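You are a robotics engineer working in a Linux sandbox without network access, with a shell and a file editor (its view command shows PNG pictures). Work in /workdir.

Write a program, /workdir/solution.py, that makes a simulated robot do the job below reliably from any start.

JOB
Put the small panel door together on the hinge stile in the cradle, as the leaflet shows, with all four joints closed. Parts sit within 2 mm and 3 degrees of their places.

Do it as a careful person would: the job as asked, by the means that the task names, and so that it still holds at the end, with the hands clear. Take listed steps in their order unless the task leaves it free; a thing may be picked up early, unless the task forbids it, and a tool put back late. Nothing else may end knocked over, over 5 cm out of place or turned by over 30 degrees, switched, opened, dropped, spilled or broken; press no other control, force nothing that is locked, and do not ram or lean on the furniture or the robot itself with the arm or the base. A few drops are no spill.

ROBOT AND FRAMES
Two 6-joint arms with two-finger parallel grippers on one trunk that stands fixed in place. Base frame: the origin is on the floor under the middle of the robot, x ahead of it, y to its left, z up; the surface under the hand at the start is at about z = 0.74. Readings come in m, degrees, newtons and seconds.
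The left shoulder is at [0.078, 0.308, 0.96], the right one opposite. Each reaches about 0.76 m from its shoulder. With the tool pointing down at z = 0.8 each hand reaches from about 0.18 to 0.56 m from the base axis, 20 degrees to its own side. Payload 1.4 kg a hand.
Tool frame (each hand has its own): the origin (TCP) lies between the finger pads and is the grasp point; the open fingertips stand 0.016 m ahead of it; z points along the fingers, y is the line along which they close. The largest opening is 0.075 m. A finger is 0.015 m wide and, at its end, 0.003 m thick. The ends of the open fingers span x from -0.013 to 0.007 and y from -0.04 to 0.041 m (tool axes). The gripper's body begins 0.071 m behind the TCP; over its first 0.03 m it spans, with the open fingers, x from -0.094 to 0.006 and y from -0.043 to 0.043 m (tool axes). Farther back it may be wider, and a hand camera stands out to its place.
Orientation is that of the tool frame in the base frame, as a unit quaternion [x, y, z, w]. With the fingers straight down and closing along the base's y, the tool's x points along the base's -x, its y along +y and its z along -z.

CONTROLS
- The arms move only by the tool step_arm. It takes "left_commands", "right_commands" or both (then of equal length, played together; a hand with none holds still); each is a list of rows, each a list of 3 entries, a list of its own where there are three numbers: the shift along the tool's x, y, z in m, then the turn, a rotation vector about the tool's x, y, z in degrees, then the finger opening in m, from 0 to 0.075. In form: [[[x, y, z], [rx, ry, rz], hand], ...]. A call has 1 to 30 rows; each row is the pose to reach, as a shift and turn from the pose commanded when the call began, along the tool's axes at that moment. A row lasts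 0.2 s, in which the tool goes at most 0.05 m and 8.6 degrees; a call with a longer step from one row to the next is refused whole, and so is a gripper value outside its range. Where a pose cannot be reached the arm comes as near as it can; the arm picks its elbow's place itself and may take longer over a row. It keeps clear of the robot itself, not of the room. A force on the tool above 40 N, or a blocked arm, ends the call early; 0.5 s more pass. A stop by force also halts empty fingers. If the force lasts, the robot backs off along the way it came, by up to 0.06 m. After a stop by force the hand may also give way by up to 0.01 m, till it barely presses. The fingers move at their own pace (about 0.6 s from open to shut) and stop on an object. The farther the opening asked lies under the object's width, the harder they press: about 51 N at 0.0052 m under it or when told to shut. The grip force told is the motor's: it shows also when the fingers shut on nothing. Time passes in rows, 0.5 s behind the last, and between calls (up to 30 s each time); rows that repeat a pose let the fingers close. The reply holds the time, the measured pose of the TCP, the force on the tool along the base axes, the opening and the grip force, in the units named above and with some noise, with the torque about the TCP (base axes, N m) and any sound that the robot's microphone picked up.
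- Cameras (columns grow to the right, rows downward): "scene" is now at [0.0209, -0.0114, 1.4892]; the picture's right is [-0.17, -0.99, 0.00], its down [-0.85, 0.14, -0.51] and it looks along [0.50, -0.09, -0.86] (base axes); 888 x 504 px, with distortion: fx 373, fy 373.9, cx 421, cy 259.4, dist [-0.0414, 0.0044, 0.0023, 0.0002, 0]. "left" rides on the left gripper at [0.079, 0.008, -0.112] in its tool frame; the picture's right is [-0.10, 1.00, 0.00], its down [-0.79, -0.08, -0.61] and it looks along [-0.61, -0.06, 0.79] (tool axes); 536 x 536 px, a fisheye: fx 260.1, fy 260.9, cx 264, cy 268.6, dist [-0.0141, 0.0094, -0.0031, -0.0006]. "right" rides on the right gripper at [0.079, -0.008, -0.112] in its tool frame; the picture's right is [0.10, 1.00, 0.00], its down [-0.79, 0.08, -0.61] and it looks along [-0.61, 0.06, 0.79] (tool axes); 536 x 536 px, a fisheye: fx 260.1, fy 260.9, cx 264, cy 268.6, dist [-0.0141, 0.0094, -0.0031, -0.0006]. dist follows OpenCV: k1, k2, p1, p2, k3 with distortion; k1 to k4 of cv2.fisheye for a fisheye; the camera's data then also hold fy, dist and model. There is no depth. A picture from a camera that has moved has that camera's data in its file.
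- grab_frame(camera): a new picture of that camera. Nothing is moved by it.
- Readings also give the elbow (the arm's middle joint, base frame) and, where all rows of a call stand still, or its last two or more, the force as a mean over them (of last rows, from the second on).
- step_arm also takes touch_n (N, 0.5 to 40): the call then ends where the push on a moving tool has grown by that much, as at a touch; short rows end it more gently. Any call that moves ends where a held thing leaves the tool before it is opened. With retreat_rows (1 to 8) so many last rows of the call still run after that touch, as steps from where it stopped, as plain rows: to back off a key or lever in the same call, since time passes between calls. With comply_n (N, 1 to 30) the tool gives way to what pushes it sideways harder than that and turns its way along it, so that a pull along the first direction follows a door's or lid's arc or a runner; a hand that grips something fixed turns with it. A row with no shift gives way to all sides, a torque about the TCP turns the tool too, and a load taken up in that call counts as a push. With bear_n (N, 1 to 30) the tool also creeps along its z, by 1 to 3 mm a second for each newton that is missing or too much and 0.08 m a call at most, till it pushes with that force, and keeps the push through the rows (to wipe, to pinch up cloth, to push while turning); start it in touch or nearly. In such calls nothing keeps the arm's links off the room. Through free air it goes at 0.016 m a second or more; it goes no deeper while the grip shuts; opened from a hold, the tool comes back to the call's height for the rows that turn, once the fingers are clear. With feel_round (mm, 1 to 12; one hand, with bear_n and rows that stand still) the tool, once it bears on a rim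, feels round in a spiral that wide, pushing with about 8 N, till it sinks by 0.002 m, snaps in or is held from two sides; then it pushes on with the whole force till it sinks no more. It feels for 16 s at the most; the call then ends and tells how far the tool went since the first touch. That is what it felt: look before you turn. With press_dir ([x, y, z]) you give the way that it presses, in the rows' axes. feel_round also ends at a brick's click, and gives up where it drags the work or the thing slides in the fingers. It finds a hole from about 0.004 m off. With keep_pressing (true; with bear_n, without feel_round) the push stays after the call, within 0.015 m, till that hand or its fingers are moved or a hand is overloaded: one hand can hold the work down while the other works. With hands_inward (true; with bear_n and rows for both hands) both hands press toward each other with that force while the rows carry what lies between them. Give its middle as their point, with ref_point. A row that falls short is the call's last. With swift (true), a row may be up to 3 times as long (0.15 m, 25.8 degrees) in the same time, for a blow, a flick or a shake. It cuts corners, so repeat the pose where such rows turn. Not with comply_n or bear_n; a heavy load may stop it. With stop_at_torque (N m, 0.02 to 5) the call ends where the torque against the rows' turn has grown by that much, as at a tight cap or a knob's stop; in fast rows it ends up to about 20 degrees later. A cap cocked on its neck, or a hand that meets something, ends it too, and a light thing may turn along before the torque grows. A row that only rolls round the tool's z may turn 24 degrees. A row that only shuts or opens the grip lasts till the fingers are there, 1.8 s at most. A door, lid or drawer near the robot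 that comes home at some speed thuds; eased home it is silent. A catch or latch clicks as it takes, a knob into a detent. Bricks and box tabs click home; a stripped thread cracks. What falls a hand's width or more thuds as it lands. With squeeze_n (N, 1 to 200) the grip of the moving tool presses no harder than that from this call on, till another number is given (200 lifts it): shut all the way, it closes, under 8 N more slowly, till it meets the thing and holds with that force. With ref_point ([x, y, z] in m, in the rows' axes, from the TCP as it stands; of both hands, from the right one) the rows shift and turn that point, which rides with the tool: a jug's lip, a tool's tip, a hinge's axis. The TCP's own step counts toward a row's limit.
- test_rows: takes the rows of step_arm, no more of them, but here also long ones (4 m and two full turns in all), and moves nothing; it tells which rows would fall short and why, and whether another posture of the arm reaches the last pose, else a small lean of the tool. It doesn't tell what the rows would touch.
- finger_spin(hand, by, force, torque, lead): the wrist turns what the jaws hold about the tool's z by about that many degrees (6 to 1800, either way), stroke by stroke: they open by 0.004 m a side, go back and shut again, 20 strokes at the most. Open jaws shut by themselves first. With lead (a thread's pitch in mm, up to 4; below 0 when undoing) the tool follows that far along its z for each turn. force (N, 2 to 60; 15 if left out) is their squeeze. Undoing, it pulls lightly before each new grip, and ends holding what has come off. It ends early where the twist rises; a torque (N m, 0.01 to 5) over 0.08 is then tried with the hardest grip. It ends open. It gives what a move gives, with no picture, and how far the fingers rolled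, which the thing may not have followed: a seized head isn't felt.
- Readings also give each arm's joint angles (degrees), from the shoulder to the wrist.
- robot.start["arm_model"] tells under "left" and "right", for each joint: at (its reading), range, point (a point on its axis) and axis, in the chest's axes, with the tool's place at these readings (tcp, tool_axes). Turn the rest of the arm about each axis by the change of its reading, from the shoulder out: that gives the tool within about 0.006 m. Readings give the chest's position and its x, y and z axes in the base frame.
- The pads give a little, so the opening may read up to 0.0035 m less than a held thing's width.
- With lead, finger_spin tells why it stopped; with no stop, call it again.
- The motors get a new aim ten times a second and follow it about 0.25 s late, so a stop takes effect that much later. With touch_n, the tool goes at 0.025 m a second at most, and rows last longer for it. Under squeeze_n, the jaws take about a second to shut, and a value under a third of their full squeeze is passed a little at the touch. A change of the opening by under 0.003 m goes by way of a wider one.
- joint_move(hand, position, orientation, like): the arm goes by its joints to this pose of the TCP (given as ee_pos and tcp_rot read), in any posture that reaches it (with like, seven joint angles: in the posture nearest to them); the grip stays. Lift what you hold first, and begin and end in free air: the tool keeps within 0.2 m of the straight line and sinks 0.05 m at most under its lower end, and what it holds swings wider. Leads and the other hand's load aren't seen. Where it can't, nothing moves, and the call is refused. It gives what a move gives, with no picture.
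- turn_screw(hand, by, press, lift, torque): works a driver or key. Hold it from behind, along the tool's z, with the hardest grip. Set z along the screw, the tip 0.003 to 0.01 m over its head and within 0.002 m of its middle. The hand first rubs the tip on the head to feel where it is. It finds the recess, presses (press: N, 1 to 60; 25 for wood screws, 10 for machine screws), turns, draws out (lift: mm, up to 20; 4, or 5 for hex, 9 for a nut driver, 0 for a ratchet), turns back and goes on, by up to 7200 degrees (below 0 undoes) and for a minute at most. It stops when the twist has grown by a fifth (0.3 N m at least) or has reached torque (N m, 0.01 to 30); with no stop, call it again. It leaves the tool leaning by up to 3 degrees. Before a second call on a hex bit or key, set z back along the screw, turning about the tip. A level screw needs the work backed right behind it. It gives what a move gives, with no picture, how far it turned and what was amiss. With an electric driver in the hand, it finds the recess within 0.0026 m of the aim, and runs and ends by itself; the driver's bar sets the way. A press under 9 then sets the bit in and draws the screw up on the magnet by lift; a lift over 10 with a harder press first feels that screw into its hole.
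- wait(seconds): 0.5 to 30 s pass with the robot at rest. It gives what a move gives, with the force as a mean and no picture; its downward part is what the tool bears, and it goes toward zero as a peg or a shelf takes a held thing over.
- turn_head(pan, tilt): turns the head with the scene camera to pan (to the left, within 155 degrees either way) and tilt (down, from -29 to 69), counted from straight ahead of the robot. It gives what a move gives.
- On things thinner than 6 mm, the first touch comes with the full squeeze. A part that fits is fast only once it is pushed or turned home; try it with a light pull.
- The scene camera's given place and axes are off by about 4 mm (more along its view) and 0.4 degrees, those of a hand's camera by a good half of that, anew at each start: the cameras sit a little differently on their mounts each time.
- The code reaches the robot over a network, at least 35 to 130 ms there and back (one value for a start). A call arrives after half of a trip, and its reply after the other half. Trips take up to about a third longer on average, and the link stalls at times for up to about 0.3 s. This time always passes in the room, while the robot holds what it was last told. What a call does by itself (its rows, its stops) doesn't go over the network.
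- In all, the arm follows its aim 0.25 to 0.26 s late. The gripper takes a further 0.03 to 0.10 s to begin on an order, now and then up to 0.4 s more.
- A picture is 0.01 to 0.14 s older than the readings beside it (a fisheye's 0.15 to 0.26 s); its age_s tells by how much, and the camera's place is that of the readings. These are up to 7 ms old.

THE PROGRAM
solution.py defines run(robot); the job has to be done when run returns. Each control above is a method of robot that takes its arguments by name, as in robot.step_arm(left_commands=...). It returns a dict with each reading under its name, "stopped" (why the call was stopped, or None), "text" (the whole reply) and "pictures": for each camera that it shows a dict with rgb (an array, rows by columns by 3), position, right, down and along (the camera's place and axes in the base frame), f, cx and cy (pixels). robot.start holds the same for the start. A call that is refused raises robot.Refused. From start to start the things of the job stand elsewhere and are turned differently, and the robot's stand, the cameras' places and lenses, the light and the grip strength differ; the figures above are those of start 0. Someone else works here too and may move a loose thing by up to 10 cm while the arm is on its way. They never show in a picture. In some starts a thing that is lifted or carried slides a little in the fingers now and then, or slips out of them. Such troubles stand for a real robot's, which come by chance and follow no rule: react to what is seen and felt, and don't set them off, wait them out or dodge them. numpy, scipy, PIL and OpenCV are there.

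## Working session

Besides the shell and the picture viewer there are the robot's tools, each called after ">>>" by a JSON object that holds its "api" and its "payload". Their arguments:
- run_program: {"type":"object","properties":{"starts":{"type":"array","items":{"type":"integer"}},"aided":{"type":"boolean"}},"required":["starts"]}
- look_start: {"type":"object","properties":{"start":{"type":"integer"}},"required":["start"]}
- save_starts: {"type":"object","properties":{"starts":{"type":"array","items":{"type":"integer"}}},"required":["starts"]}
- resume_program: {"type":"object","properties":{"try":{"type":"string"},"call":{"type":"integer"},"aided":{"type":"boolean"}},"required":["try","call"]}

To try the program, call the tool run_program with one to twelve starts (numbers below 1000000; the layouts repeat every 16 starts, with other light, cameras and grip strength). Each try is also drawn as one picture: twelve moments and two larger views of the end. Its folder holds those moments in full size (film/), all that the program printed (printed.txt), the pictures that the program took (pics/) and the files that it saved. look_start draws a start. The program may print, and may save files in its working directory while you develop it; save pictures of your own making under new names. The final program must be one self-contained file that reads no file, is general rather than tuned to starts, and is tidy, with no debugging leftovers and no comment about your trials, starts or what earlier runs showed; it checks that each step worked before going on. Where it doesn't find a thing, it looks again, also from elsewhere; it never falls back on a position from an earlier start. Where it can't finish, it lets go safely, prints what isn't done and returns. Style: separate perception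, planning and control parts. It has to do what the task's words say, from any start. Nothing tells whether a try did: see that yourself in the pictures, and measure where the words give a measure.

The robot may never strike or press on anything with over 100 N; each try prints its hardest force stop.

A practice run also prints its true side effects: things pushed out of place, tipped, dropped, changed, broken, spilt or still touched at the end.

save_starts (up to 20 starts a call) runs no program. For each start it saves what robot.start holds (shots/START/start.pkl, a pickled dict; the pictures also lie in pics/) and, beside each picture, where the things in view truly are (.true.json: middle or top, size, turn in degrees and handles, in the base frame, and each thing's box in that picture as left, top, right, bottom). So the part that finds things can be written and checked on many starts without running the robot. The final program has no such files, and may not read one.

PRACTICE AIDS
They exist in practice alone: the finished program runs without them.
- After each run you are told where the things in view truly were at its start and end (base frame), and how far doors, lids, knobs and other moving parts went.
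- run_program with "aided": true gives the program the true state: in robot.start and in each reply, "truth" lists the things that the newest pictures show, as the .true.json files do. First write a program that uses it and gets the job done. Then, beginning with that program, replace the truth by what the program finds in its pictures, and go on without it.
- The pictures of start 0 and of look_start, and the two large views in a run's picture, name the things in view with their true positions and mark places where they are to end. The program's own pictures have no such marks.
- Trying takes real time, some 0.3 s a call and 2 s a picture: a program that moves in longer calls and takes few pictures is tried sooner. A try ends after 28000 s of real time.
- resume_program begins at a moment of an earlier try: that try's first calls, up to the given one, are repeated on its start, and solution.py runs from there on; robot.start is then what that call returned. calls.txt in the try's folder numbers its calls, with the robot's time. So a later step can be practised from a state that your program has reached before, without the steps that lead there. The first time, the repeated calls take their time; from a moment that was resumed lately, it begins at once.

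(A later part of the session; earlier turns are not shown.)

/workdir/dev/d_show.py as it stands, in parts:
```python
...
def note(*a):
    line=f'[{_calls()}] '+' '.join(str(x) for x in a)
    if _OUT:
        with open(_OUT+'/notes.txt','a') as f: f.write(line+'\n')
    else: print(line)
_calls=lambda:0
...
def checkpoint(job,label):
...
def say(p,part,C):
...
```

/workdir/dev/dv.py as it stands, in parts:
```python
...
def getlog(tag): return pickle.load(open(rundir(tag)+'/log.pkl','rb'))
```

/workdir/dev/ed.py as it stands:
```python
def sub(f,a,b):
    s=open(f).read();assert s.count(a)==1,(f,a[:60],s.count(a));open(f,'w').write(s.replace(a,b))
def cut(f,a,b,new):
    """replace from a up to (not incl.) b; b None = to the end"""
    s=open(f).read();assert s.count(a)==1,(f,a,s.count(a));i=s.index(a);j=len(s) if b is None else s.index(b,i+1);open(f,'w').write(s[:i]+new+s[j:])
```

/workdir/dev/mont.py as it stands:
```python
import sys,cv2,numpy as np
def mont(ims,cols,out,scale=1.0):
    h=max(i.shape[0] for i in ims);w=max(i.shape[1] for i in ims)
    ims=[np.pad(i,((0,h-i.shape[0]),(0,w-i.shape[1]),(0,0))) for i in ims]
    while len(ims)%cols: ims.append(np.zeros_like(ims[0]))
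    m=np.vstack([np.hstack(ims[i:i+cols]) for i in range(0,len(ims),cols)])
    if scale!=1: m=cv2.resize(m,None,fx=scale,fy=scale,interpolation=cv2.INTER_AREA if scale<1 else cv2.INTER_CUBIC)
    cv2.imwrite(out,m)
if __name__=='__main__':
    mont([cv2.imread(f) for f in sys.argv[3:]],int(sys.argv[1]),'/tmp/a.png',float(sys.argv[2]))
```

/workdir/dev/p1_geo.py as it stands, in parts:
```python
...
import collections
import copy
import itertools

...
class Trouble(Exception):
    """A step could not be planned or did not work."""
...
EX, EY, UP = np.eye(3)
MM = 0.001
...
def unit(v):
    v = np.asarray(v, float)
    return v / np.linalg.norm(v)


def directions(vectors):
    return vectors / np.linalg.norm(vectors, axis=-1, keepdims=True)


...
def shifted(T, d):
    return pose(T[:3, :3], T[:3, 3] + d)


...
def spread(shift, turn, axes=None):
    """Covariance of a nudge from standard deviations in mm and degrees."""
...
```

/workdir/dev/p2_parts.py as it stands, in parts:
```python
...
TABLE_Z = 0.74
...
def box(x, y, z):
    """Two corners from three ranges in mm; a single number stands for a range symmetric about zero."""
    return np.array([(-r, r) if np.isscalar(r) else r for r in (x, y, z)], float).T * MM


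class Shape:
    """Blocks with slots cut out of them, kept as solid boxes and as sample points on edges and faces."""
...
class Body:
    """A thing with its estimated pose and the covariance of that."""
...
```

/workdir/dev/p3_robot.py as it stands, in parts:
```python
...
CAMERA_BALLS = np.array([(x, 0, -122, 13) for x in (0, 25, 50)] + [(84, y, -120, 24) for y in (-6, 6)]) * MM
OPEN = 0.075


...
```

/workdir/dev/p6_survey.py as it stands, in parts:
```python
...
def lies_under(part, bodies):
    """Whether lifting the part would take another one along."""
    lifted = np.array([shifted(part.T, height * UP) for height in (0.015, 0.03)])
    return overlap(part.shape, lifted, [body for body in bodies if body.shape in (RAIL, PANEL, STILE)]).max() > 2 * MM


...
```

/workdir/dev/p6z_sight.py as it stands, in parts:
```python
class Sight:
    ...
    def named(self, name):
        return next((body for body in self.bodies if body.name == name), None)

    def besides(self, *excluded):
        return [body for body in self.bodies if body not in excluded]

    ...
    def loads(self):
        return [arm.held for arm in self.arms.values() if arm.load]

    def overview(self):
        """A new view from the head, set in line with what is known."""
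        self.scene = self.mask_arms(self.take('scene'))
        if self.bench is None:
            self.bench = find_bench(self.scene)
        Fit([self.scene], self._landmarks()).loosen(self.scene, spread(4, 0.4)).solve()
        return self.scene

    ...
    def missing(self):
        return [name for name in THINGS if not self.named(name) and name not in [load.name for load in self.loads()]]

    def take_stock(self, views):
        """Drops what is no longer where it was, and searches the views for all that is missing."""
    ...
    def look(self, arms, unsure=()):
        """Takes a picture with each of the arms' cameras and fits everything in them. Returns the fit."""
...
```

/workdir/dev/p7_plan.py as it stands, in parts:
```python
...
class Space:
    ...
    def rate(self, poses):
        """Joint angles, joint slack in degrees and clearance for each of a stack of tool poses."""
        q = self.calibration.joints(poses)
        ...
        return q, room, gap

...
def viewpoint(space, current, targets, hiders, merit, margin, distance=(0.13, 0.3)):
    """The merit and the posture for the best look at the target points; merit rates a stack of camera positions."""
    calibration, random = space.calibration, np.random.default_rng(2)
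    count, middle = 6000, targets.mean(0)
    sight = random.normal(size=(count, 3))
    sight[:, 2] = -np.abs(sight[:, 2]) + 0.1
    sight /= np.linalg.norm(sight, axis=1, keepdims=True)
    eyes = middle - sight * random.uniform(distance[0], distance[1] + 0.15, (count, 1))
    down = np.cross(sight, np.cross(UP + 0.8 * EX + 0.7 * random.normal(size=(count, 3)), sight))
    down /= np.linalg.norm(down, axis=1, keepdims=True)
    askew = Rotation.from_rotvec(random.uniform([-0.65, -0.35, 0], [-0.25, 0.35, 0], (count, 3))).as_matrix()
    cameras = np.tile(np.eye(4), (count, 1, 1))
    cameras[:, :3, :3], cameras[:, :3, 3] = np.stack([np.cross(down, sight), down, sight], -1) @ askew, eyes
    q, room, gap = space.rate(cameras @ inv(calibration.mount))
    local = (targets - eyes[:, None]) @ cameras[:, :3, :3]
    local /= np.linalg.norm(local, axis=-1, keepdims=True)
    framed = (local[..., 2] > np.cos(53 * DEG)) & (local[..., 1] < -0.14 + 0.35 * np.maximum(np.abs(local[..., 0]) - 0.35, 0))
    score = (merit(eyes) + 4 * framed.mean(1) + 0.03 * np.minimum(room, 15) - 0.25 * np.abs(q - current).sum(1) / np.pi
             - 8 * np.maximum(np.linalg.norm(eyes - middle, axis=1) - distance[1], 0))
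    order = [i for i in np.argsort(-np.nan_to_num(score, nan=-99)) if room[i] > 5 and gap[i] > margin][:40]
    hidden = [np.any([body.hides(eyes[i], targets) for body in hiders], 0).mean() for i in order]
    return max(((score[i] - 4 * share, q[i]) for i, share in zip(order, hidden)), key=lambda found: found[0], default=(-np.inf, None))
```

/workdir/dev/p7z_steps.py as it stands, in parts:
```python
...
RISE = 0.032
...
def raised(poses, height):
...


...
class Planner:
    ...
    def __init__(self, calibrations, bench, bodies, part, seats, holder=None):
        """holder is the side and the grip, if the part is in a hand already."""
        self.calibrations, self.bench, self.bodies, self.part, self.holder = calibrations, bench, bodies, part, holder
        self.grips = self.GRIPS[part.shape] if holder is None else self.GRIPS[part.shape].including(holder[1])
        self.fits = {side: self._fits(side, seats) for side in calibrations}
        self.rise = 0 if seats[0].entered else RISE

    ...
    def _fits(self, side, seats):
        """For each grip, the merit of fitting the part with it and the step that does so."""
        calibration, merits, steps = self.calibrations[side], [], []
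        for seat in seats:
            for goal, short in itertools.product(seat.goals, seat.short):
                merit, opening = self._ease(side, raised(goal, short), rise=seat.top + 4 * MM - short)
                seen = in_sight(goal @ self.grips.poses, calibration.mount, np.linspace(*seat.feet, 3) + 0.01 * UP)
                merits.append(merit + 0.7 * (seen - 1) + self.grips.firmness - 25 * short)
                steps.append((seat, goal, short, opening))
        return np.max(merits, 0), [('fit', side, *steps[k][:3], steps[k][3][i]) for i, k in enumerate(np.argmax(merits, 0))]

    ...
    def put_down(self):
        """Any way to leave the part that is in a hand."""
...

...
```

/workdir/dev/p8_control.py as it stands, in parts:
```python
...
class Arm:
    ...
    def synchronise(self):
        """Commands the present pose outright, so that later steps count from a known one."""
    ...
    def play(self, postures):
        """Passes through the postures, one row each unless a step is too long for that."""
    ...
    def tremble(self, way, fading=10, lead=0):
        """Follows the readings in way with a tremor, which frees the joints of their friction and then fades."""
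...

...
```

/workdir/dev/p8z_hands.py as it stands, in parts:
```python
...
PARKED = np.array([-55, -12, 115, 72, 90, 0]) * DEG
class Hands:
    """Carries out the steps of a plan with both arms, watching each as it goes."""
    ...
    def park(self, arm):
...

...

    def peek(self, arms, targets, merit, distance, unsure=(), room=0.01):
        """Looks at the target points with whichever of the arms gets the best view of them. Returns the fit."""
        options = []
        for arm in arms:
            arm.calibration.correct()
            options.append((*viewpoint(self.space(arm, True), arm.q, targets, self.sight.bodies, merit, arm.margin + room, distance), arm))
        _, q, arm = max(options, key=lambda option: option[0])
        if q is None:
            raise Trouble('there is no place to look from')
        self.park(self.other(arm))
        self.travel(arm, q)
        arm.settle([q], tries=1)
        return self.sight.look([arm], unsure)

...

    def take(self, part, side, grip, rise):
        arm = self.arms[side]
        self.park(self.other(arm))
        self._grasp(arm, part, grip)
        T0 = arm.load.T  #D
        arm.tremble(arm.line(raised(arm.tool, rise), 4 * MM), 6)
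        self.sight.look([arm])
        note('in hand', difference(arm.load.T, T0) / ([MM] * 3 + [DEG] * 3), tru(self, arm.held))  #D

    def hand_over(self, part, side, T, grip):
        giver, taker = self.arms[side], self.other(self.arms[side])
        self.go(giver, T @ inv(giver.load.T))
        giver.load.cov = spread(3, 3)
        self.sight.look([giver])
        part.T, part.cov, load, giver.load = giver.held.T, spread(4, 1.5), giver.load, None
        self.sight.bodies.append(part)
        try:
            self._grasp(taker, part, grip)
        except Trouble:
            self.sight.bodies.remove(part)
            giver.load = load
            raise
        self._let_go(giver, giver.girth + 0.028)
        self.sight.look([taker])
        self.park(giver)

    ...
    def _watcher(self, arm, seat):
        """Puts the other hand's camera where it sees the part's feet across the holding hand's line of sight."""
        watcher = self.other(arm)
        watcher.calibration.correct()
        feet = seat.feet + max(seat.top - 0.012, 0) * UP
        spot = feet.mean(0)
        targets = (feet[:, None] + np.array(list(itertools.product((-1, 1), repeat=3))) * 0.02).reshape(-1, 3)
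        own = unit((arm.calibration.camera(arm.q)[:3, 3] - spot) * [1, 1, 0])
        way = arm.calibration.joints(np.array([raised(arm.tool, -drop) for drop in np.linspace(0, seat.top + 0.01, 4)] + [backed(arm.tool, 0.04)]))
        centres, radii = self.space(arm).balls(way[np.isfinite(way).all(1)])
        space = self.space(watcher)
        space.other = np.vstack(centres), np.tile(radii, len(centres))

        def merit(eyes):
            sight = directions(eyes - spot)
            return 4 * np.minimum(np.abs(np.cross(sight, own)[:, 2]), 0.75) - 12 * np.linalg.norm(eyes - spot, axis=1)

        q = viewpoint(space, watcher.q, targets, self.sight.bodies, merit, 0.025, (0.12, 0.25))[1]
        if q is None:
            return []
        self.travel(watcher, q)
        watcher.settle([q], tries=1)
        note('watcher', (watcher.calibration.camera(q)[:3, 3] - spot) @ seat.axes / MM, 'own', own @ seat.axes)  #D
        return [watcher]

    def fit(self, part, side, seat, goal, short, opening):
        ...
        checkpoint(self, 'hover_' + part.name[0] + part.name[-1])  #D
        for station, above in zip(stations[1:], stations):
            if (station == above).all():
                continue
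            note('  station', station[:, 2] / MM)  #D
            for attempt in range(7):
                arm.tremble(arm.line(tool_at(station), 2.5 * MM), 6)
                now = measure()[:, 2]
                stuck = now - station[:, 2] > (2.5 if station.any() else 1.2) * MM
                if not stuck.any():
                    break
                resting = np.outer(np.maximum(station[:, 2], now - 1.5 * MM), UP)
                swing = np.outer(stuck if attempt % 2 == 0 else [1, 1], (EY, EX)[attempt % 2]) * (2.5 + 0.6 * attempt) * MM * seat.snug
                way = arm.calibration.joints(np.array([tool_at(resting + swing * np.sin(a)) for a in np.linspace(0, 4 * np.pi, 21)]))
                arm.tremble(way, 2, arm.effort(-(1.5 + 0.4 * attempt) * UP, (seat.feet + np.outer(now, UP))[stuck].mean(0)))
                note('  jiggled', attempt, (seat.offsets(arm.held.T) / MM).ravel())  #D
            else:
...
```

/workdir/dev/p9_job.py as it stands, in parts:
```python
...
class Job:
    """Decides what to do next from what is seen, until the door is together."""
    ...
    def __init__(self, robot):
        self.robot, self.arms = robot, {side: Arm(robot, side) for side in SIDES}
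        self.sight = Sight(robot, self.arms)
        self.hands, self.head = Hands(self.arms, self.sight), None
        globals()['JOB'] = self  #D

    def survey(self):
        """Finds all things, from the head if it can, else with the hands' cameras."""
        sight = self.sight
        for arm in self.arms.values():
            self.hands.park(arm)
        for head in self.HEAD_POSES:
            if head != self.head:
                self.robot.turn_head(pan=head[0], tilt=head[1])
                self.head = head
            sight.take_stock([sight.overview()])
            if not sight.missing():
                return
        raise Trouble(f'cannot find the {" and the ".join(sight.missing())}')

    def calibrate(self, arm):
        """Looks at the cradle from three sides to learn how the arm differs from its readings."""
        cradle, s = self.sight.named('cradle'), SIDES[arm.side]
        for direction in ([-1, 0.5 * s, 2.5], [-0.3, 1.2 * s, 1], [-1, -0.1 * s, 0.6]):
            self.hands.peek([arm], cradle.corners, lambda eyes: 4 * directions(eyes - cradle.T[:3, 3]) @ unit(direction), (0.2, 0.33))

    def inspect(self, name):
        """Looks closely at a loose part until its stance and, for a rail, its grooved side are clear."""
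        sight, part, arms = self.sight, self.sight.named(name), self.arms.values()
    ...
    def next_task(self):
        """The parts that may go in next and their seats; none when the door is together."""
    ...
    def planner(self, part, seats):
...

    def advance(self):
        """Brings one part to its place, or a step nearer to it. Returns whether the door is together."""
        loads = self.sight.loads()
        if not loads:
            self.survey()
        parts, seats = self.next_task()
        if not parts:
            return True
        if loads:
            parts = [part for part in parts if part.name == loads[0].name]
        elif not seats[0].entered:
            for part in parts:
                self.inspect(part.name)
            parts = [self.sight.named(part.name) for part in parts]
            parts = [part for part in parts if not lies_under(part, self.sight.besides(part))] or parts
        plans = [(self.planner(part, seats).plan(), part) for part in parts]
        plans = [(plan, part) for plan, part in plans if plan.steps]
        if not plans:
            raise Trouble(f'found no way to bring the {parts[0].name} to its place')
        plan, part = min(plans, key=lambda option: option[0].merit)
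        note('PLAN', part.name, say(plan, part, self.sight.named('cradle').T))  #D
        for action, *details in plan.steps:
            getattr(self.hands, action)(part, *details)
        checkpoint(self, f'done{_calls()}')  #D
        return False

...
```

```bash
cd /workdir/dev; cat d_log.py d_show.py ed.py dv.py plantest.py; ls
```

```text
import pickle as _pickle, traceback as _tb, time as _time
np.set_printoptions(precision=1,suppress=True,linewidth=170)
class _Logged:
    def __init__(s,r):
        s._r=r;s.start=r.start;s.Refused=r.Refused;s.log=[('start',{},r.start)]
    def __getattr__(s,n):
        f=getattr(s._r,n)
        def g(**k):
            try: r=f(**k)
            except s.Refused as e:
                s.log.append((n,k,{'refused':str(e)}));note('REFUSED',n,str(e)[:200]);raise
            s.log.append((n,k,r))
            if r.get('stopped'): note('STOP',str(r['stopped'])[:150])
            return r
        return g
_run=run
def run(robot):
    global _calls,_OUT
    r=_Logged(robot);t=_time.process_time();_OUT=getattr(robot,'out','.') if type(robot).__name__=='Replay' else '.';_calls=lambda:len(r.log)-1
    try: _run(r)
    except Exception: print(_tb.format_exc()[-1500:])
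    finally:
        if _OUT=='.': _pickle.dump(r.log,open('log.pkl','wb'))
        print('calls',len(r.log)-1,'cpu',round(_time.process_time()-t))
def show(view,bodies,S=2,crop=None,others=(),pad=25):
    im=view.lens['rgb'][...,::-1].copy()
    im[view.free<.5]=(im[view.free<.5]*.6+[60,0,40]).astype(np.uint8)
    im=cv2.resize(im,None,fx=S,fy=S,interpolation=cv2.INTER_CUBIC);allp=[]
    for b in bodies:
        e=Edges(view,b,[*bodies,*others],spacing=3)
        if not len(e): continue
        e.measure(3);_,gap,w=e.residuals(.8);allp.append(e.pixels)
        for u,ww in zip(e.pixels,w):
            cv2.circle(im,tuple(np.round(((u+.5)*S-.5)*16).astype(int)),16,(255,255,0) if ww>.15 else (255,0,255),-1,cv2.LINE_AA,4)
    if crop is True and allp:
        a=np.vstack(allp);lo=np.maximum(a.min(0)-pad,0).astype(int);hi=(a.max(0)+pad).astype(int);crop=(*lo,*hi)
    if crop and crop is not True: im=im[int(crop[1]*S):int(crop[3]*S),int(crop[0]*S):int(crop[2]*S)]
    return im
def fitto(im,w,h):
    s=min(w/im.shape[1],h/im.shape[0]);return cv2.resize(im,None,fx=s,fy=s,interpolation=cv2.INTER_AREA if s<1 else cv2.INTER_CUBIC)

_NOTES=[];_SNAP=[0]
def note(*a):
    line=f'[{_calls()}] '+' '.join(str(x) for x in a)
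    if _OUT:
        with open(_OUT+'/notes.txt','a') as f: f.write(line+'\n')
    else: print(line)
_calls=lambda:0
_OUT=None
def snap(fit):
    for v in fit.views:
        _SNAP[0]+=1
        cv2.imwrite(f'{_OUT or "/tmp"}/fit{_calls():03d}_{_SNAP[0]%10}.jpg',show(v,fit.bodies,2,others=[b for b in fit.all if b not in fit.bodies]))
import pickle as _pk
def checkpoint(job,label):
    job=JOB
    names={id(v):k for k,v in globals().items() if isinstance(v,(Shape,type)) and getattr(v,'__module__','')!='builtins' and k[0]!='_' and k[0].isupper() and k!='Rotation'}
    class P(_pk.Pickler):
        def persistent_id(s,o):
            if o is job.robot: return 'robot'
            if isinstance(o,(Fit,)): return 'None'
            return names.get(id(o))
    with open(f'{_OUT}/state_{label}.pkl','wb') as f: P(f).dump(job)
    note('CHECKPOINT',label)
def restore(robot,tag,label):
    import glob
    class U(_pk.Unpickler):
        def persistent_load(s,k): return robot if k=='robot' else None if k=='None' else globals()[k]
    job=U(open(sorted(glob.glob(f'/workdir/runs/{tag}*'))[-1]+f'/state_{label}.pkl','rb')).load();globals()['JOB']=job
    return job
def truths(job):
    out=[]
    for n,k,r in JOB.robot.log[::-1][:60]:
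        if 'truth' in r and n in ('grab_frame','start'): out+=r['truth'] if isinstance(r['truth'],list) else r['truth']['things']
    return out
def tru(job,b):
    """true centre of body b relative to the hinge stile, cradle axes, mm"""
    T=truths(job);name={'r':'door rail','p':'plywood panel','s':'plain stile'}[b.name[0]];C=job.sight.named('cradle').T
    h=[t for t in T if t['name']=='hinge stile']
    if h: job._h=np.array([*h[0]['centre'][:2],.797])
    if not hasattr(job,'_h'): return ''
    for t in T:
        d=(t['centre']-job._h)@C[:3,:3];mine=apply(inv(C),b.T[:3,3])
        if t['name']==name and np.linalg.norm(d-mine)<.04: return f"est-true {(mine-d)*1e3} tilt {t['tilt']}"
    return 'no truth'
def true_groove(job,b):
    T=[t for t in truths(job) if t['name']=='door rail' and np.linalg.norm(t['centre']-b.T[:3,3])<.022]
    if not T: return 0
    T.sort(key=lambda t:np.linalg.norm(t['centre']-b.T[:3,3]))
    y=T[0]['yaw']*DEG;return np.round(np.cos(y)*b.T[0,0]+np.sin(y)*b.T[1,0])
def say(p,part,C):
    o=f'{p.merit:.1f} '
    for s in p.steps:
        if s[0]=='take': g=s[2];o+=f"take {s[1][0]} w{g.width*1e3:.0f}/{g.opening*1e3:.0f} at{(g.T[:3,3]*1e3).round().astype(int)} tilt{np.degrees(np.arccos(-(part.T@g.T)[2,2])):.0f}; "
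        elif s[0]=='fit' and len(s[2].goals)==1: o+=f'lay {s[3][:2,3]}'
        elif s[0]=='fit': o+=f"fit {s[1][0]} x{apply(inv(C),s[3][:3,3])[0]:.1f} z{(10*(inv(C)@s[3]@g.T)[:3,2]).round().astype(int)} short {s[4]*1e3:.0f}"
        
        elif s[0]=='hand_over': g=s[3];o+=f"HAND {s[2][:3,3]} to w{g.width*1e3:.0f} at{(g.T[:3,3]*1e3).round().astype(int)}; "
        else: o+=s[0]+' '+s[1][0]+f' by {difference(s[2][-1]@inv(s[2][0])@part.T,part.T)[[0,1,5]]/[MM,MM,DEG]} tilt {np.degrees(np.arccos(-s[2][0][2,2])):.0f} w{s[3]}'
    return o

def dump_faces(sight,fit):
    if not _OUT: return
    for b in fit.bodies:
        if b.shape is not RAIL or fit.support(b)[0]<.4: continue
        g=(b.grooved or b not in sight.bodies) or true_groove(JOB,b)
        for v in fit.views:
            for s in (1,-1):
                P=apply(b.T,[[(s*22.6*MM,y,z) for y in np.linspace(-12,12,49)*MM] for z in np.linspace(-52,52,36)*MM]);px=v.project(P)
                seen=(v.unhidden(P.reshape(-1,3),fit.all).reshape(P.shape[:2])&(sample(v.free,px)>.99))[:,8:-8].all(1)
                if seen.sum()>5:
                    with open(_OUT+'/faces.pkl','ab') as f: _pk.dump(dict(call=_calls(),label=int(g)*s,held=b not in sight.bodies,rgb=sample(v.lens['rgb'].astype(np.float32),px),seen=seen,px=px,eye=apply(inv(b.T),v.T[:3,3]),up=b.T[2,:3],s=s),f)
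def sub(f,a,b):
    s=open(f).read();assert s.count(a)==1,(f,a[:60],s.count(a));open(f,'w').write(s.replace(a,b))
def cut(f,a,b,new):
    """replace from a up to (not incl.) b; b None = to the end"""
    s=open(f).read();assert s.count(a)==1,(f,a,s.count(a));i=s.index(a);j=len(s) if b is None else s.index(b,i+1);open(f,'w').write(s[:i]+new+s[j:])
import glob,os,pickle,sys,json,time
_d=os.path.dirname(os.path.abspath(__file__))
for _f in sorted(glob.glob(_d+'/p[0-9]*_*.py')): exec(compile(open(_f).read(),_f,'exec'))
from mont import mont
np.set_printoptions(precision=2,suppress=True,linewidth=170)
exec(open(_d+'/d_show.py').read())
def frames(run,cam=None):
    L=pickle.load(open(glob.glob(f'{_d}/../runs/{run}*/log.pkl')[0],'rb'));last=None;out=[]
    for n,kw,r in L:
        if 'left_ee_pos' in r: last=r
        for c,p in r.get('pictures',{}).items():
            if cam in (None,c): out.append((c,p,last,kw))
    return out
def mkview(c,p,last):
    v=View(p);v.side=None if c=='scene' else c
    if v.side:
        v.q=joints(c,v.read@inv(camera_mount(c)))
        v.cover([v.image_of(apply(inv(camera_mount(c)),wire(h))) for h in hand_outline(last[c+'_grip_width'])],3)
    return v
def armcov(v,deg=2.):
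    J=jacobian(v.side,v.q,v.T[:3,3]);return J@np.diag((np.array([.5,.5,.5,1,1,1])*deg*DEG)**2)@J.T+spread(2,.3)
def localize(v,bodies,cov,others=()):
    T0=v.T.copy();best=None
    for T in search(v,cov,[v],bodies,others):
        v.T=T;f=Fit([v],bodies,others).loosen(v,cov,T0).solve();s=f.support()
        if best is None or s[0]*s[1]>best[0]: best=(s[0]*s[1],v.T,s,f)
    v.T=best[1];return best[2]
def dims(fits,shape,fixed,names=None):
    """joint solve of plane offsets of a shape"""
    planes=sorted({(k,round(p[k]*1000,2)) for p,q,n1,n2,c in shape.lines for k in range(3) if p[k]==q[k]})
    P=len(planes);H=np.eye(P)*1e4;g=np.zeros(P)
    for f in fits:
        n=6*len(f.nodes);A=np.zeros((n+P,n+P));b=np.zeros(n+P);A[:n,:n]=np.linalg.inv(f.cov)-f.seen
        for e in f.edges:
            pts,gap,w=e.residuals(1.2);sl=e.gradient(pts);J=np.zeros((len(pts),n+P))
            for node,sg in ((e.body,1),(e.view,-1)):
                if node in f.nodes: J[:,f._columns(node)]=sg*np.hstack([sl,np.cross(pts-node.T[:3,3],sl)])
            if e.body.shape is shape:
                loc=sl@e.body.T[:3,:3]
                for j,(k,c) in enumerate(planes):
                    m=(np.abs(e.local[:,k]*1000-c)<1e-3)&(shape.along[e.index,k]==0);J[m,n+j]=loc[m,k]
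            A+=(J.T*w)@J/.36;b+=(J.T*w)@gap/.36
        K=A[n:,:n]@np.linalg.inv(A[:n,:n]);H+=A[n:,n:]-K@A[:n,n:];g+=b[n:]-K@b[:n]
    for j,p in enumerate(planes):
        if p in fixed: H[j,j]+=1e12
    C=np.linalg.inv(H);d=C@g
    print('  '.join(f"{'xyz'[k]}{c:g}:{c+x*1e3:.2f}({s*1e3:.2f})" for (k,c),x,s in zip(planes,d,np.sqrt(np.diag(C)))))
def Y(yaw,p): return pose(rot(UP*yaw*DEG),p)
def truth(i):
    T={}
    for c in ['scene','left','right']:
        for t in json.load(open(f'{_d}/../shots/{i}/pics/000_{c}.true.json'))['things']: T[(t['name'],tuple(t['centre']))]=t
    B={};rails=[]
    for t in T.values():
        n,c=t['name'],np.array(t['centre'])
        if n=='hinge stile': B['cradle']=Body('cradle',CRADLE,Y(t['yaw'],[*c[:2],.797]))
        elif n=='door rail': rails.append(t)
        else:
            k,sh={'plywood panel':('panel',PANEL),'plain stile':('stile',STILE),'rail rest':('rail rest',RAIL_REST),'panel rest':('panel rest',PANEL_REST)}[n];B[k]=Body(k,sh,Y(t['yaw'],c))
    if 'cradle' not in B: B['cradle']=Body('cradle',CRADLE,Y(-90,{3:[.55,-.01,.797],9:[.55,.04,.797]}[i]))
    return B,rails

def rundir(tag):
    return sorted(glob.glob(f'{_d}/../runs/*{tag}'))[-1]
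def getlog(tag): return pickle.load(open(rundir(tag)+'/log.pkl','rb'))
from dv import *
LAY=pickle.load(open('layouts.pkl','rb'))
def layout(i):
    bench,B=LAY[i];B={n:Body(n,globals()[s],T) for n,s,T in B};C=B['cradle'].T
    if i==1: B['rail 2'].T=spun(stance(RAIL,0,64)[None],np.array([-16*DEG]),[.542,.217,0])[0]
    if i==8: B['rail 1'].T=spun(stance(RAIL,0,90,19)[None],np.array([-43*DEG]),[.567,.169,0])[0]
    if i==10: B['rail 2'].T=spun(stance(RAIL,90,90)[None],np.array([B['rail 2'].T[1,2]*0+np.arctan2(B['rail 2'].T[0,2],-B['rail 2'].T[1,2])]),[*B['rail 2'].T[:2,3],0])[0]
    return bench,B,C
cal={s:Calibration(s) for s in SIDES}
if __name__=='__main__':
  for i in map(int,sys.argv[2:]) if sys.argv[2:] else range(16):
    bench,B,C=layout(i);t=time.time()
    def P(n,F): return Planner(cal,bench,[b for b in B.values() if b is not B[n]],B[n],F).plan()
    F=[Seat.in_door(RAIL,C,e) for e in (-1,1)]
    if 'r' in sys.argv[1]:
      for n in ('rail 1','rail 2'):
        print(i,n,B[n].T[:2,3],' || '.join(say(P(n,[f]),B[n],C) for f in F),round(time.time()-t))
    B['rail 1'].T,B['rail 2'].T=F[0].home,F[1].home
    if 'p' in sys.argv[1]:
      for n,sh in (('panel',PANEL),('stile',STILE)):
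        f=Seat.in_door(sh,C);print(i,n,say(P(n,[f]),B[n],C),round(time.time()-t));B[n].T=f.home
build.sh
col.py
d_log.py
d_show.py
dv.py
e1.py
e2.py
e3.py
e4.py
e5.py
e6.py
e7.py
e8.py
ed.py
geo.py
kin0.py
layouts.pkl
mklay.py
mont.py
ov.py
p1_geo.py
p2_parts.py
p3_robot.py
p4_vision.py
p5_calib.py
p6_survey.py
p6z_sight.py
p7_plan.py
p7z_steps.py
p8_control.py
p8z_hands.py
p9_job.py
plantest.py
probe.py
replay.py
t.py
t2.py
vis0.py
```

```bash
cd /workdir/runs/014_start34; ls | head -70 | tr '\n' ' '; cat printed.txt | tail -20 | cut -c1-250; cd /workdir/dev; cat > t.py <<'E'
from dv import *
L=getlog('014_start34')
for i,(n,k,r) in enumerate(L):
    if n=='grab_frame' and i>55 and k['camera']=='right':
        T=r['truth'] if isinstance(r['truth'],list) else r['truth']['things']
        print(i,[(t['name'][:5],t['centre'],t['yaw'],t['tilt']) for t in T if t['name'] in('hinge stile','door rail') and t['centre'][2]>.76])
print(T[0])
E
python t.py
```

```text
calls.txt faces.pkl film film.png fit009_1.jpg fit012_2.jpg fit015_3.jpg fit019_4.jpg fit022_5.jpg fit025_6.jpg fit030_7.jpg fit034_8.jpg fit037_9.jpg fit041_0.jpg fit047_1.jpg fit049_2.jpg fit052_3.jpg fit055_4.jpg fit062_5.jpg fit062_6.jpg fit066_7.jpg fit066_8.jpg fit070_0.jpg fit070_9.jpg fit074_1.jpg fit074_2.jpg fit078_3.jpg fit078_4.jpg fit081_5.jpg fit081_6.jpg fit085_7.jpg fit085_8.jpg fit088_0.jpg fit088_9.jpg fit091_1.jpg fit091_2.jpg fit095_3.jpg fit095_4.jpg fit099_5.jpg fit099_6.jpg fit103_7.jpg fit103_8.jpg fit107_0.jpg fit107_9.jpg fit111_1.jpg fit111_2.jpg fit115_3.jpg fit115_4.jpg log.pkl notes.txt pics printed.txt solution.py state_hover_r1.pkl   File "solution.py", line 2139, in run
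    try: _run(r)
         ~~~~^^^
  File "solution.py", line 2030, in run
    Job(robot).work()
    ~~~~~~~~~~~~~~~^^
  File "solution.py", line 2021, in work
    self.loop()
    ~~~~~~~~~^^
  File "solution.py", line 2025, in loop
    if self.advance():
       ~~~~~~~~~~~~^^
  File "solution.py", line 2005, in advance
    getattr(self.hands, action)(part, *details)
    ~~~~~~~~~~~~~~~~~~~~~~~~~~~^^^^^^^^^^^^^^^^
  File "solution.py", line 1888, in fit
    raise Trouble(f'the {part.name} does not go in')
<run_path>.Trouble: the rail 1 does not go in

calls 116 cpu 55
62 [('door ', [0.5, -0.176, 0.885], 89.0, 1), ('hinge', [0.5, -0.06, 0.774], -90.0, 0)]
66 [('door ', [0.5, -0.179, 0.882], 90.0, 1), ('hinge', [0.5, -0.06, 0.774], -90.0, 0)]
70 [('door ', [0.498, -0.177, 0.876], 90.0, 1), ('hinge', [0.5, -0.06, 0.774], -90.0, 0)]
74 [('door ', [0.5, -0.177, 0.879], 90.0, 0), ('hinge', [0.5, -0.06, 0.774], -90.0, 0)]
78 [('door ', [0.5, -0.177, 0.881], 90.0, 1), ('hinge', [0.5, -0.06, 0.774], -90.0, 0)]
81 [('door ', [0.5, -0.178, 0.872], 90.0, 1), ('hinge', [0.5, -0.06, 0.774], -90.0, 0)]
85 [('door ', [0.5, -0.178, 0.869], 90.0, 0), ('hinge', [0.5, -0.061, 0.775], -90.0, 0)]
88 [('door ', [0.499, -0.178, 0.862], 90.0, 1), ('hinge', [0.5, -0.06, 0.774], -90.0, 0)]
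91 [('door ', [0.5, -0.178, 0.853], 90.0, 1), ('hinge', [0.5, -0.061, 0.774], -90.0, 0)]
95 [('door ', [0.499, -0.178, 0.853], 90.0, 1), ('hinge', [0.5, -0.06, 0.774], -90.0, 0)]
99 [('door ', [0.499, -0.178, 0.853], 90.0, 1), ('hinge', [0.5, -0.06, 0.774], -90.0, 0)]
103 [('door ', [0.499, -0.178, 0.853], 90.0, 1), ('hinge', [0.5, -0.061, 0.775], -90.0, 0)]
107 [('door ', [0.499, -0.178, 0.854], 90.0, 1), ('hinge', [0.5, -0.061, 0.774], -90.0, 0)]
111 [('door ', [0.499, -0.178, 0.853], 90.0, 1), ('hinge', [0.5, -0.06, 0.774], -90.0, 0)]
115 [('door ', [0.499, -0.178, 0.853], 90.0, 1), ('hinge', [0.5, -0.061, 0.775], -90.0, 0)]
{'name': 'door rail', 'centre': [0.385, -0.033, 0.749], 'size': [0.045, 0.019, 0.154], 'yaw': -155.0, 'tilt': 90, 'foot_top_z': [0.74, 0.759]}
```

```bash
cd /workdir/runs/014_start34; python - <<'E'
import cv2,numpy as np
a=[cv2.imread(f) for f in ['fit111_1.jpg','fit111_2.jpg']]
cv2.imwrite('/tmp/a.jpg',np.hstack([x[:900,:] for x in a]))
E
```

```text
(no output)
```

View /tmp/a.jpg

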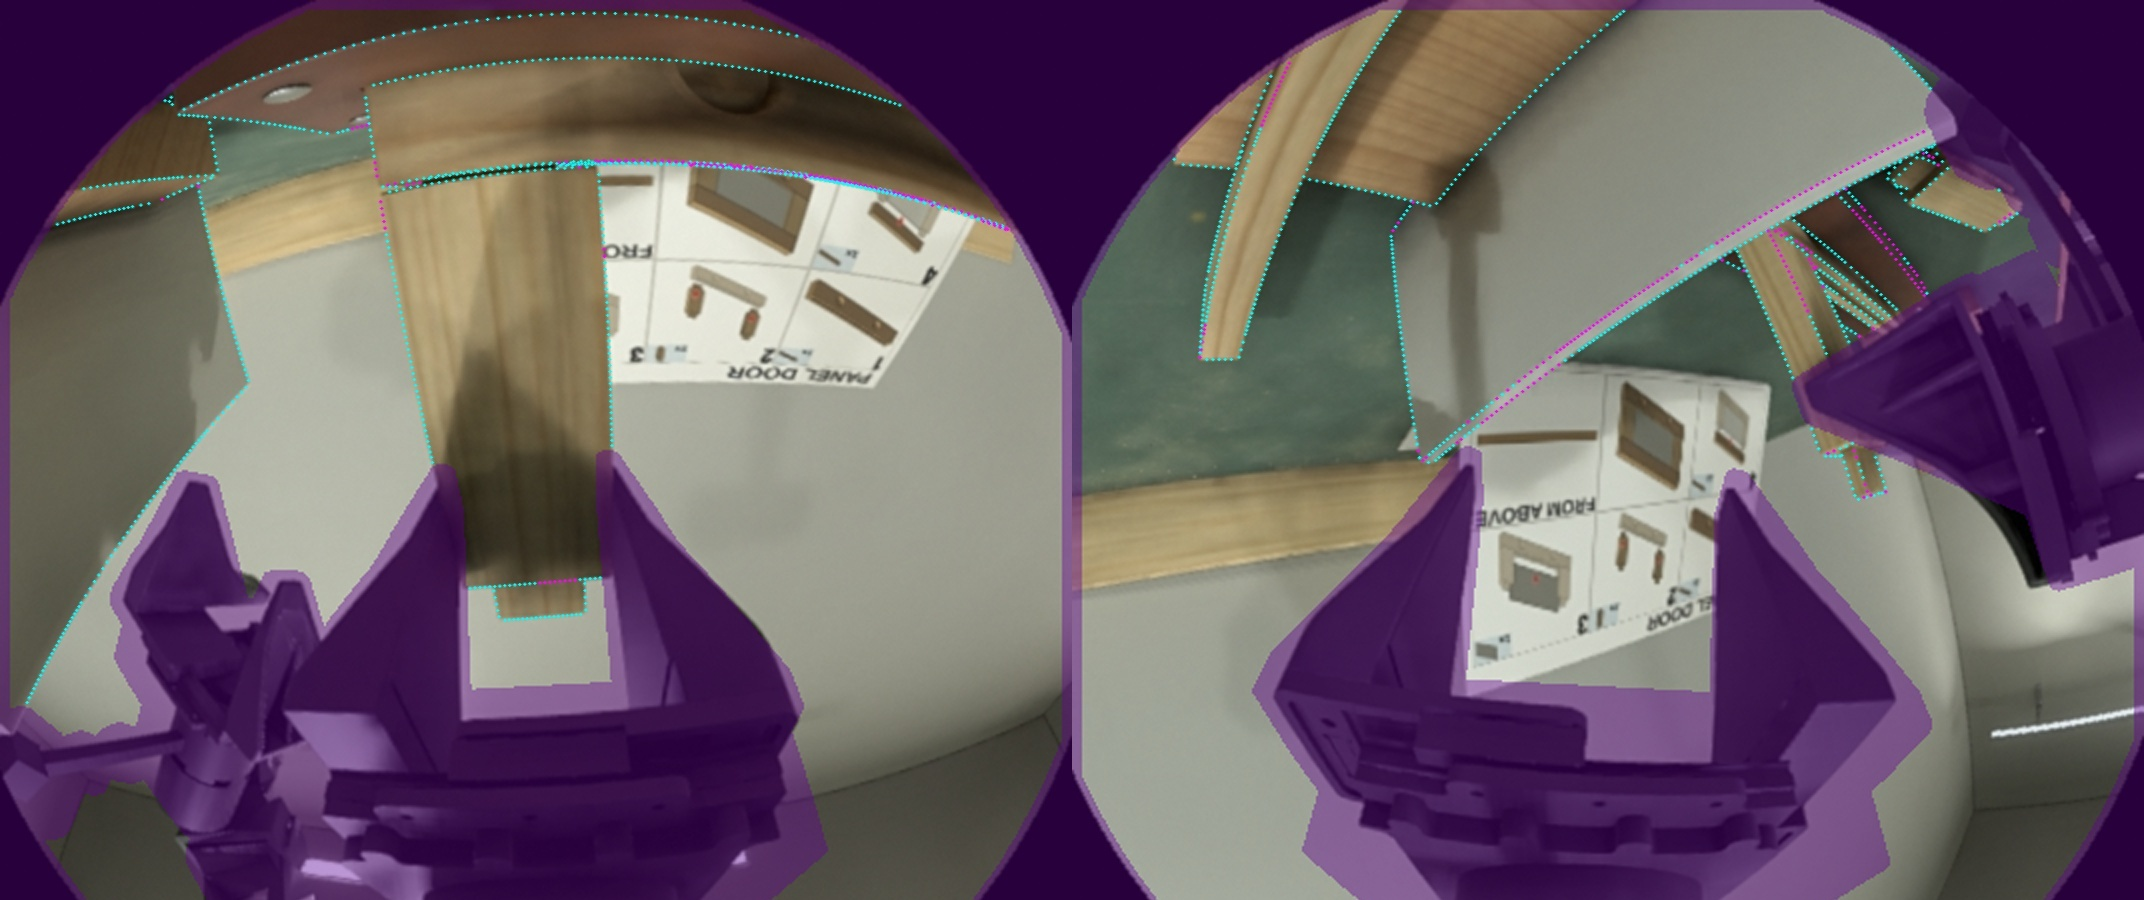

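```bash
cd /workdir/dev; cat > e.py <<'E'
from ed import *
sub('d_log.py',"except Exception: print(_tb.format_exc()[-1500:])","except Exception as e: print('CRASH',repr(e)[:200],[(f.name,f.lineno) for f in _tb.extract_tb(e.__traceback__)][-5:])")
# viewpoint
sub('p7_plan.py',"if room[i] > 5 and gap[i] > margin][:40]","if room[i] > 5 and gap[i] > margin][:250]")
sub('p7_plan.py',"score[i] - 4 * share","score[i] - 6 * share")
sub('p3_robot.py',"OPEN = 0.075\n","HAND_BLOCKS = Shape([box((-94, 6), 43, (-170, -63)), box((-55, 7), 40, (-63, -25))])\nOPEN = 0.075\n")
sub('p8z_hands.py',"q = viewpoint(space, watcher.q, targets, self.sight.bodies, merit, 0.025, (0.12, 0.25))[1]",
 "hiders = self.sight.bodies + [Body('hand', HAND_BLOCKS, raised(arm.tool, -0.012))]\n        q = viewpoint(space, watcher.q, targets, hiders, merit, 0.025, (0.12, 0.25))[1]")
sub('p8z_hands.py',"(2.5 if station.any() else 1.2) * MM","3 * MM")
sub('p8z_hands.py',"    def peek(self",'''    def withdraw(self, arm):
        """Draws a hand that is among things straight out, upward if it holds a part."""
        space, tool = self.space(arm), arm.tool
        reaches = np.arange(0, 0.17 if arm.load else 0.07, 0.01)
        options = []
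        for direction in [UP] if arm.load else [-tool[:3, 2], unit(UP - tool[:3, 2] + 1e-3 * EX), UP]:
            q, room, gap = space.rate(np.array([shifted(tool, reach * direction) for reach in reaches]))
            count = np.cumprod((room > 0) | (reaches == 0)).sum()
            gap = np.minimum(gap[:count], 0.02)
            options.append((gap.sum() + gap[-1] * (len(reaches) - count), q[1:gap.argmax() + 1]))
        way = max(options, key=lambda option: option[0])[1]
        if len(way):
            arm.tremble(np.linspace(np.vstack([arm.q, way[:-1]]), way, 3, axis=1)[:, 1:].reshape(-1, 6), 4)

    def peek(self''')
cut('p9_job.py',"    def survey(self)","    def calibrate",'''    def survey(self):
        """Finds all things, from the head if it can, else with the hands' cameras."""
        sight, free = self.sight, [arm for arm in self.arms.values() if not arm.load]
        for arm in free:
            self.hands.park(arm)
        for head in self.HEAD_POSES:
            if head != self.head:
                self.robot.turn_head(pan=head[0], tilt=head[1])
                self.head = head
            sight.take_stock([sight.overview()])
            if not sight.missing():
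                return
        if sight.named('cradle') and len(free) == 2:
            for spot in itertools.product((0.62, 0.4), (0, 0.25, -0.25), [TABLE_Z]):
                area = spot + np.array(list(itertools.product((-0.1, 0.1), (-0.1, 0.1), [0])))
                with contextlib.suppress(Trouble):
                    sight.take_stock(self.hands.peek(free, area, lambda eyes: 4 * directions(eyes - spot)[:, 2], (0.25, 0.35), room=0.08).views)
                if not sight.missing():
                    return
        raise Trouble(f'cannot find the {" and the ".join(sight.missing())}')

''')
cut('p9_job.py',"    def advance(self)",None,'''    def put_down(self, part):
        steps = self.planner(part, []).put_down()
        if not steps:
            raise Trouble(f'there is no place to put the {part.name} down')
        self.hands.follow(part, steps)

    def advance(self):
        """Brings one part to its place, or a step nearer to it. Returns whether the door is together."""
        self.survey()
        parts, seats = self.next_task()
        if not parts:
            return True
        held = next(iter(self.sight.loads()), None)
        if held:
            self.retries += 1
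            wanted = self.retries % 3 and any(part.name == held.name for part in parts)
            steps = wanted and self.planner(held, seats).plan().steps
            note('HOLDING', held.name, bool(steps))  #D
            self.hands.follow(held, steps) if steps else self.put_down(held)
            return False
        self.retries = 0
        if not seats[0].entered:
            for part in parts:
                self.inspect(part.name)
            parts = [self.sight.named(part.name) for part in parts]
            parts = [part for part in parts if not lies_under(part, self.sight.besides(part))] or parts
        plans = [(self.planner(part, seats).plan(), part) for part in parts]
        plans = [(plan, part) for plan, part in plans if plan.steps]
        if not plans:
            parts[0].doubtful = True
            raise Trouble(f'found no way to bring the {parts[0].name} to its place')
        plan, part = min(plans, key=lambda option: option[0].merit)
        note('PLAN', part.name, say(plan, part, self.sight.named('cradle').T))  #D
        self.hands.follow(part, plan.steps)
        checkpoint(self, f'done{_calls()}')  #D
        return False

    def recover(self):
        """Gets the hands clear after a step went wrong."""
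        for arm in self.arms.values():
            arm.synchronise()
            with contextlib.suppress(Trouble):
                self.hands.withdraw(arm)
                if arm.load:
                    self.hands.check_load(arm)

    def prepare(self):
        self.survey()
        for side in ('right', 'left'):
            if len(self.arms[side].calibration.postures) < 2:
                self.calibrate(self.arms[side])

    def work(self):
        for arm in self.arms.values():
            arm.synchronise()
            arm.play([PARKED])
        self.prepare()
        self.loop()

    def loop(self):
        setbacks = 0
        for _ in range(self.ROUNDS):
            try:
                if self.advance():
                    return
            except Trouble as trouble:
                note('TROUBLE', trouble)  #D
                print(f'Setback: {trouble}.')
                setbacks += 1
                if setbacks > 3: raise  #D
                self.recover()


def run(robot):
    Job(robot).work()
''')
sub('p9_job.py',"self.hands, self.head = Hands(self.arms, self.sight), None","self.hands, self.head, self.retries = Hands(self.arms, self.sight), None, 0")
sub('p1_geo.py',"import copy\n","import contextlib\nimport copy\n")
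sub('p7z_steps.py',"self.rise = 0 if seats[0].entered else RISE","self.rise = 0 if any(seat.entered for seat in seats) else RISE")
sub('p7z_steps.py',"calibration, merits, steps = self.calibrations[side], [], []\n","calibration, merits, steps = self.calibrations[side], [], []\n        if not seats:\n            return np.full(len(self.grips.poses), -np.inf), []\n")
sub('p8z_hands.py',"    def take(self, part",'''    def check_load(self, arm):
        """Measures how a part sits in the hand, searching more widely if it is not seen where it was."""
        for doubt in (spread(3, 3), spread(8, 8), spread(15, 18)):
            T, arm.load.cov = arm.load.T, doubt
            self.sight.look([arm])
            if not arm.load.doubtful:
                return
            arm.load.T = T
        raise Trouble(f'the {arm.load.name} is not as it should be in the hand')

    def follow(self, part, steps):
        for action, *details in steps:
            getattr(self, action)(part, *details)

    def take(self, part''')
sub('p8z_hands.py',"""        self.sight.look([arm])
        note('in hand'""","""        self.check_load(arm)
        note('in hand'""")
sub('p8z_hands.py',"""        giver.load.cov = spread(3, 3)
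        self.sight.look([giver])
""","""        self.check_load(giver)
""")
sub('p8z_hands.py',"        self.sight.look([taker])\n","        self.check_load(taker)\n")
E
python e.py; ./build.sh dev
```

```text
2209 ../solution.py
```

>>> {"api": "run_program", "payload": {"starts": [34,29], "aided": true}}

```text
start 34: the program ran to its end; ended at 615 s after 260 calls; force stops 0; side effects: none; picture: runs/015_start34/film.png
truly, at the start (base frame, m): door rail middle [0.385, -0.033, 0.749], turned -155.0 degrees; door rail middle [0.383, 0.143, 0.749], turned 64.0 degrees; plywood panel middle [0.507, -0.312, 0.81], turned -5.0 degrees; plain stile middle [0.5, -0.392, 0.78], turned -5.0 degrees; panel rest middle [0.504, -0.352, 0.755], turned -5.0 degrees; hinge stile middle [0.5, -0.06, 0.774], turned -90.0 degrees; rail rest middle [0.49, 0.23, 0.755], turned -90.0 degrees
truly, at the end (base frame, m): door rail middle [0.5, 0.057, 0.852], turned -90.0 degrees; door rail middle [0.5, -0.178, 0.852], turned 90.0 degrees; plywood panel middle [0.5, -0.062, 0.851], turned 90.0 degrees; plain stile middle [0.5, -0.061, 0.929], turned 90.0 degrees; panel rest middle [0.504, -0.352, 0.755], turned -5.0 degrees
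calls 260 cpu 117

start 29: the program ran to its end; ended at 764 s after 325 calls; force stops 0; side effects: none; picture: runs/015_start29/film.png
truly, at the start (base frame, m): door rail middle [0.397, 0.146, 0.749], turned 18.0 degrees; door rail middle [0.382, 0.387, 0.749], turned -103.0 degrees; plywood panel middle [0.456, -0.203, 0.81], turned 7.0 degrees; plain stile middle [0.466, -0.283, 0.78], turned 7.0 degrees; hinge stile middle [0.5, 0.04, 0.774], turned -90.0 degrees; rail rest middle [0.536, 0.333, 0.755], turned -99.0 degrees; panel rest middle [0.461, -0.243, 0.755], turned 7.0 degrees
truly, at the end (base frame, m): door rail middle [0.5, -0.078, 0.852], turned 90.0 degrees; door rail middle [0.5, 0.157, 0.852], turned -90.0 degrees; plywood panel middle [0.5, 0.039, 0.851], turned 90.0 degrees; plain stile middle [0.5, 0.04, 0.929], turned 90.0 degrees; panel rest middle [0.461, -0.243, 0.755], turned 7.0 degrees; rail rest middle [0.536, 0.333, 0.755], turned -99.0 degrees
Setback: the panel has slipped out of the right hand.
Setback: the panel is not where it was put.
calls 325 cpu 147
```

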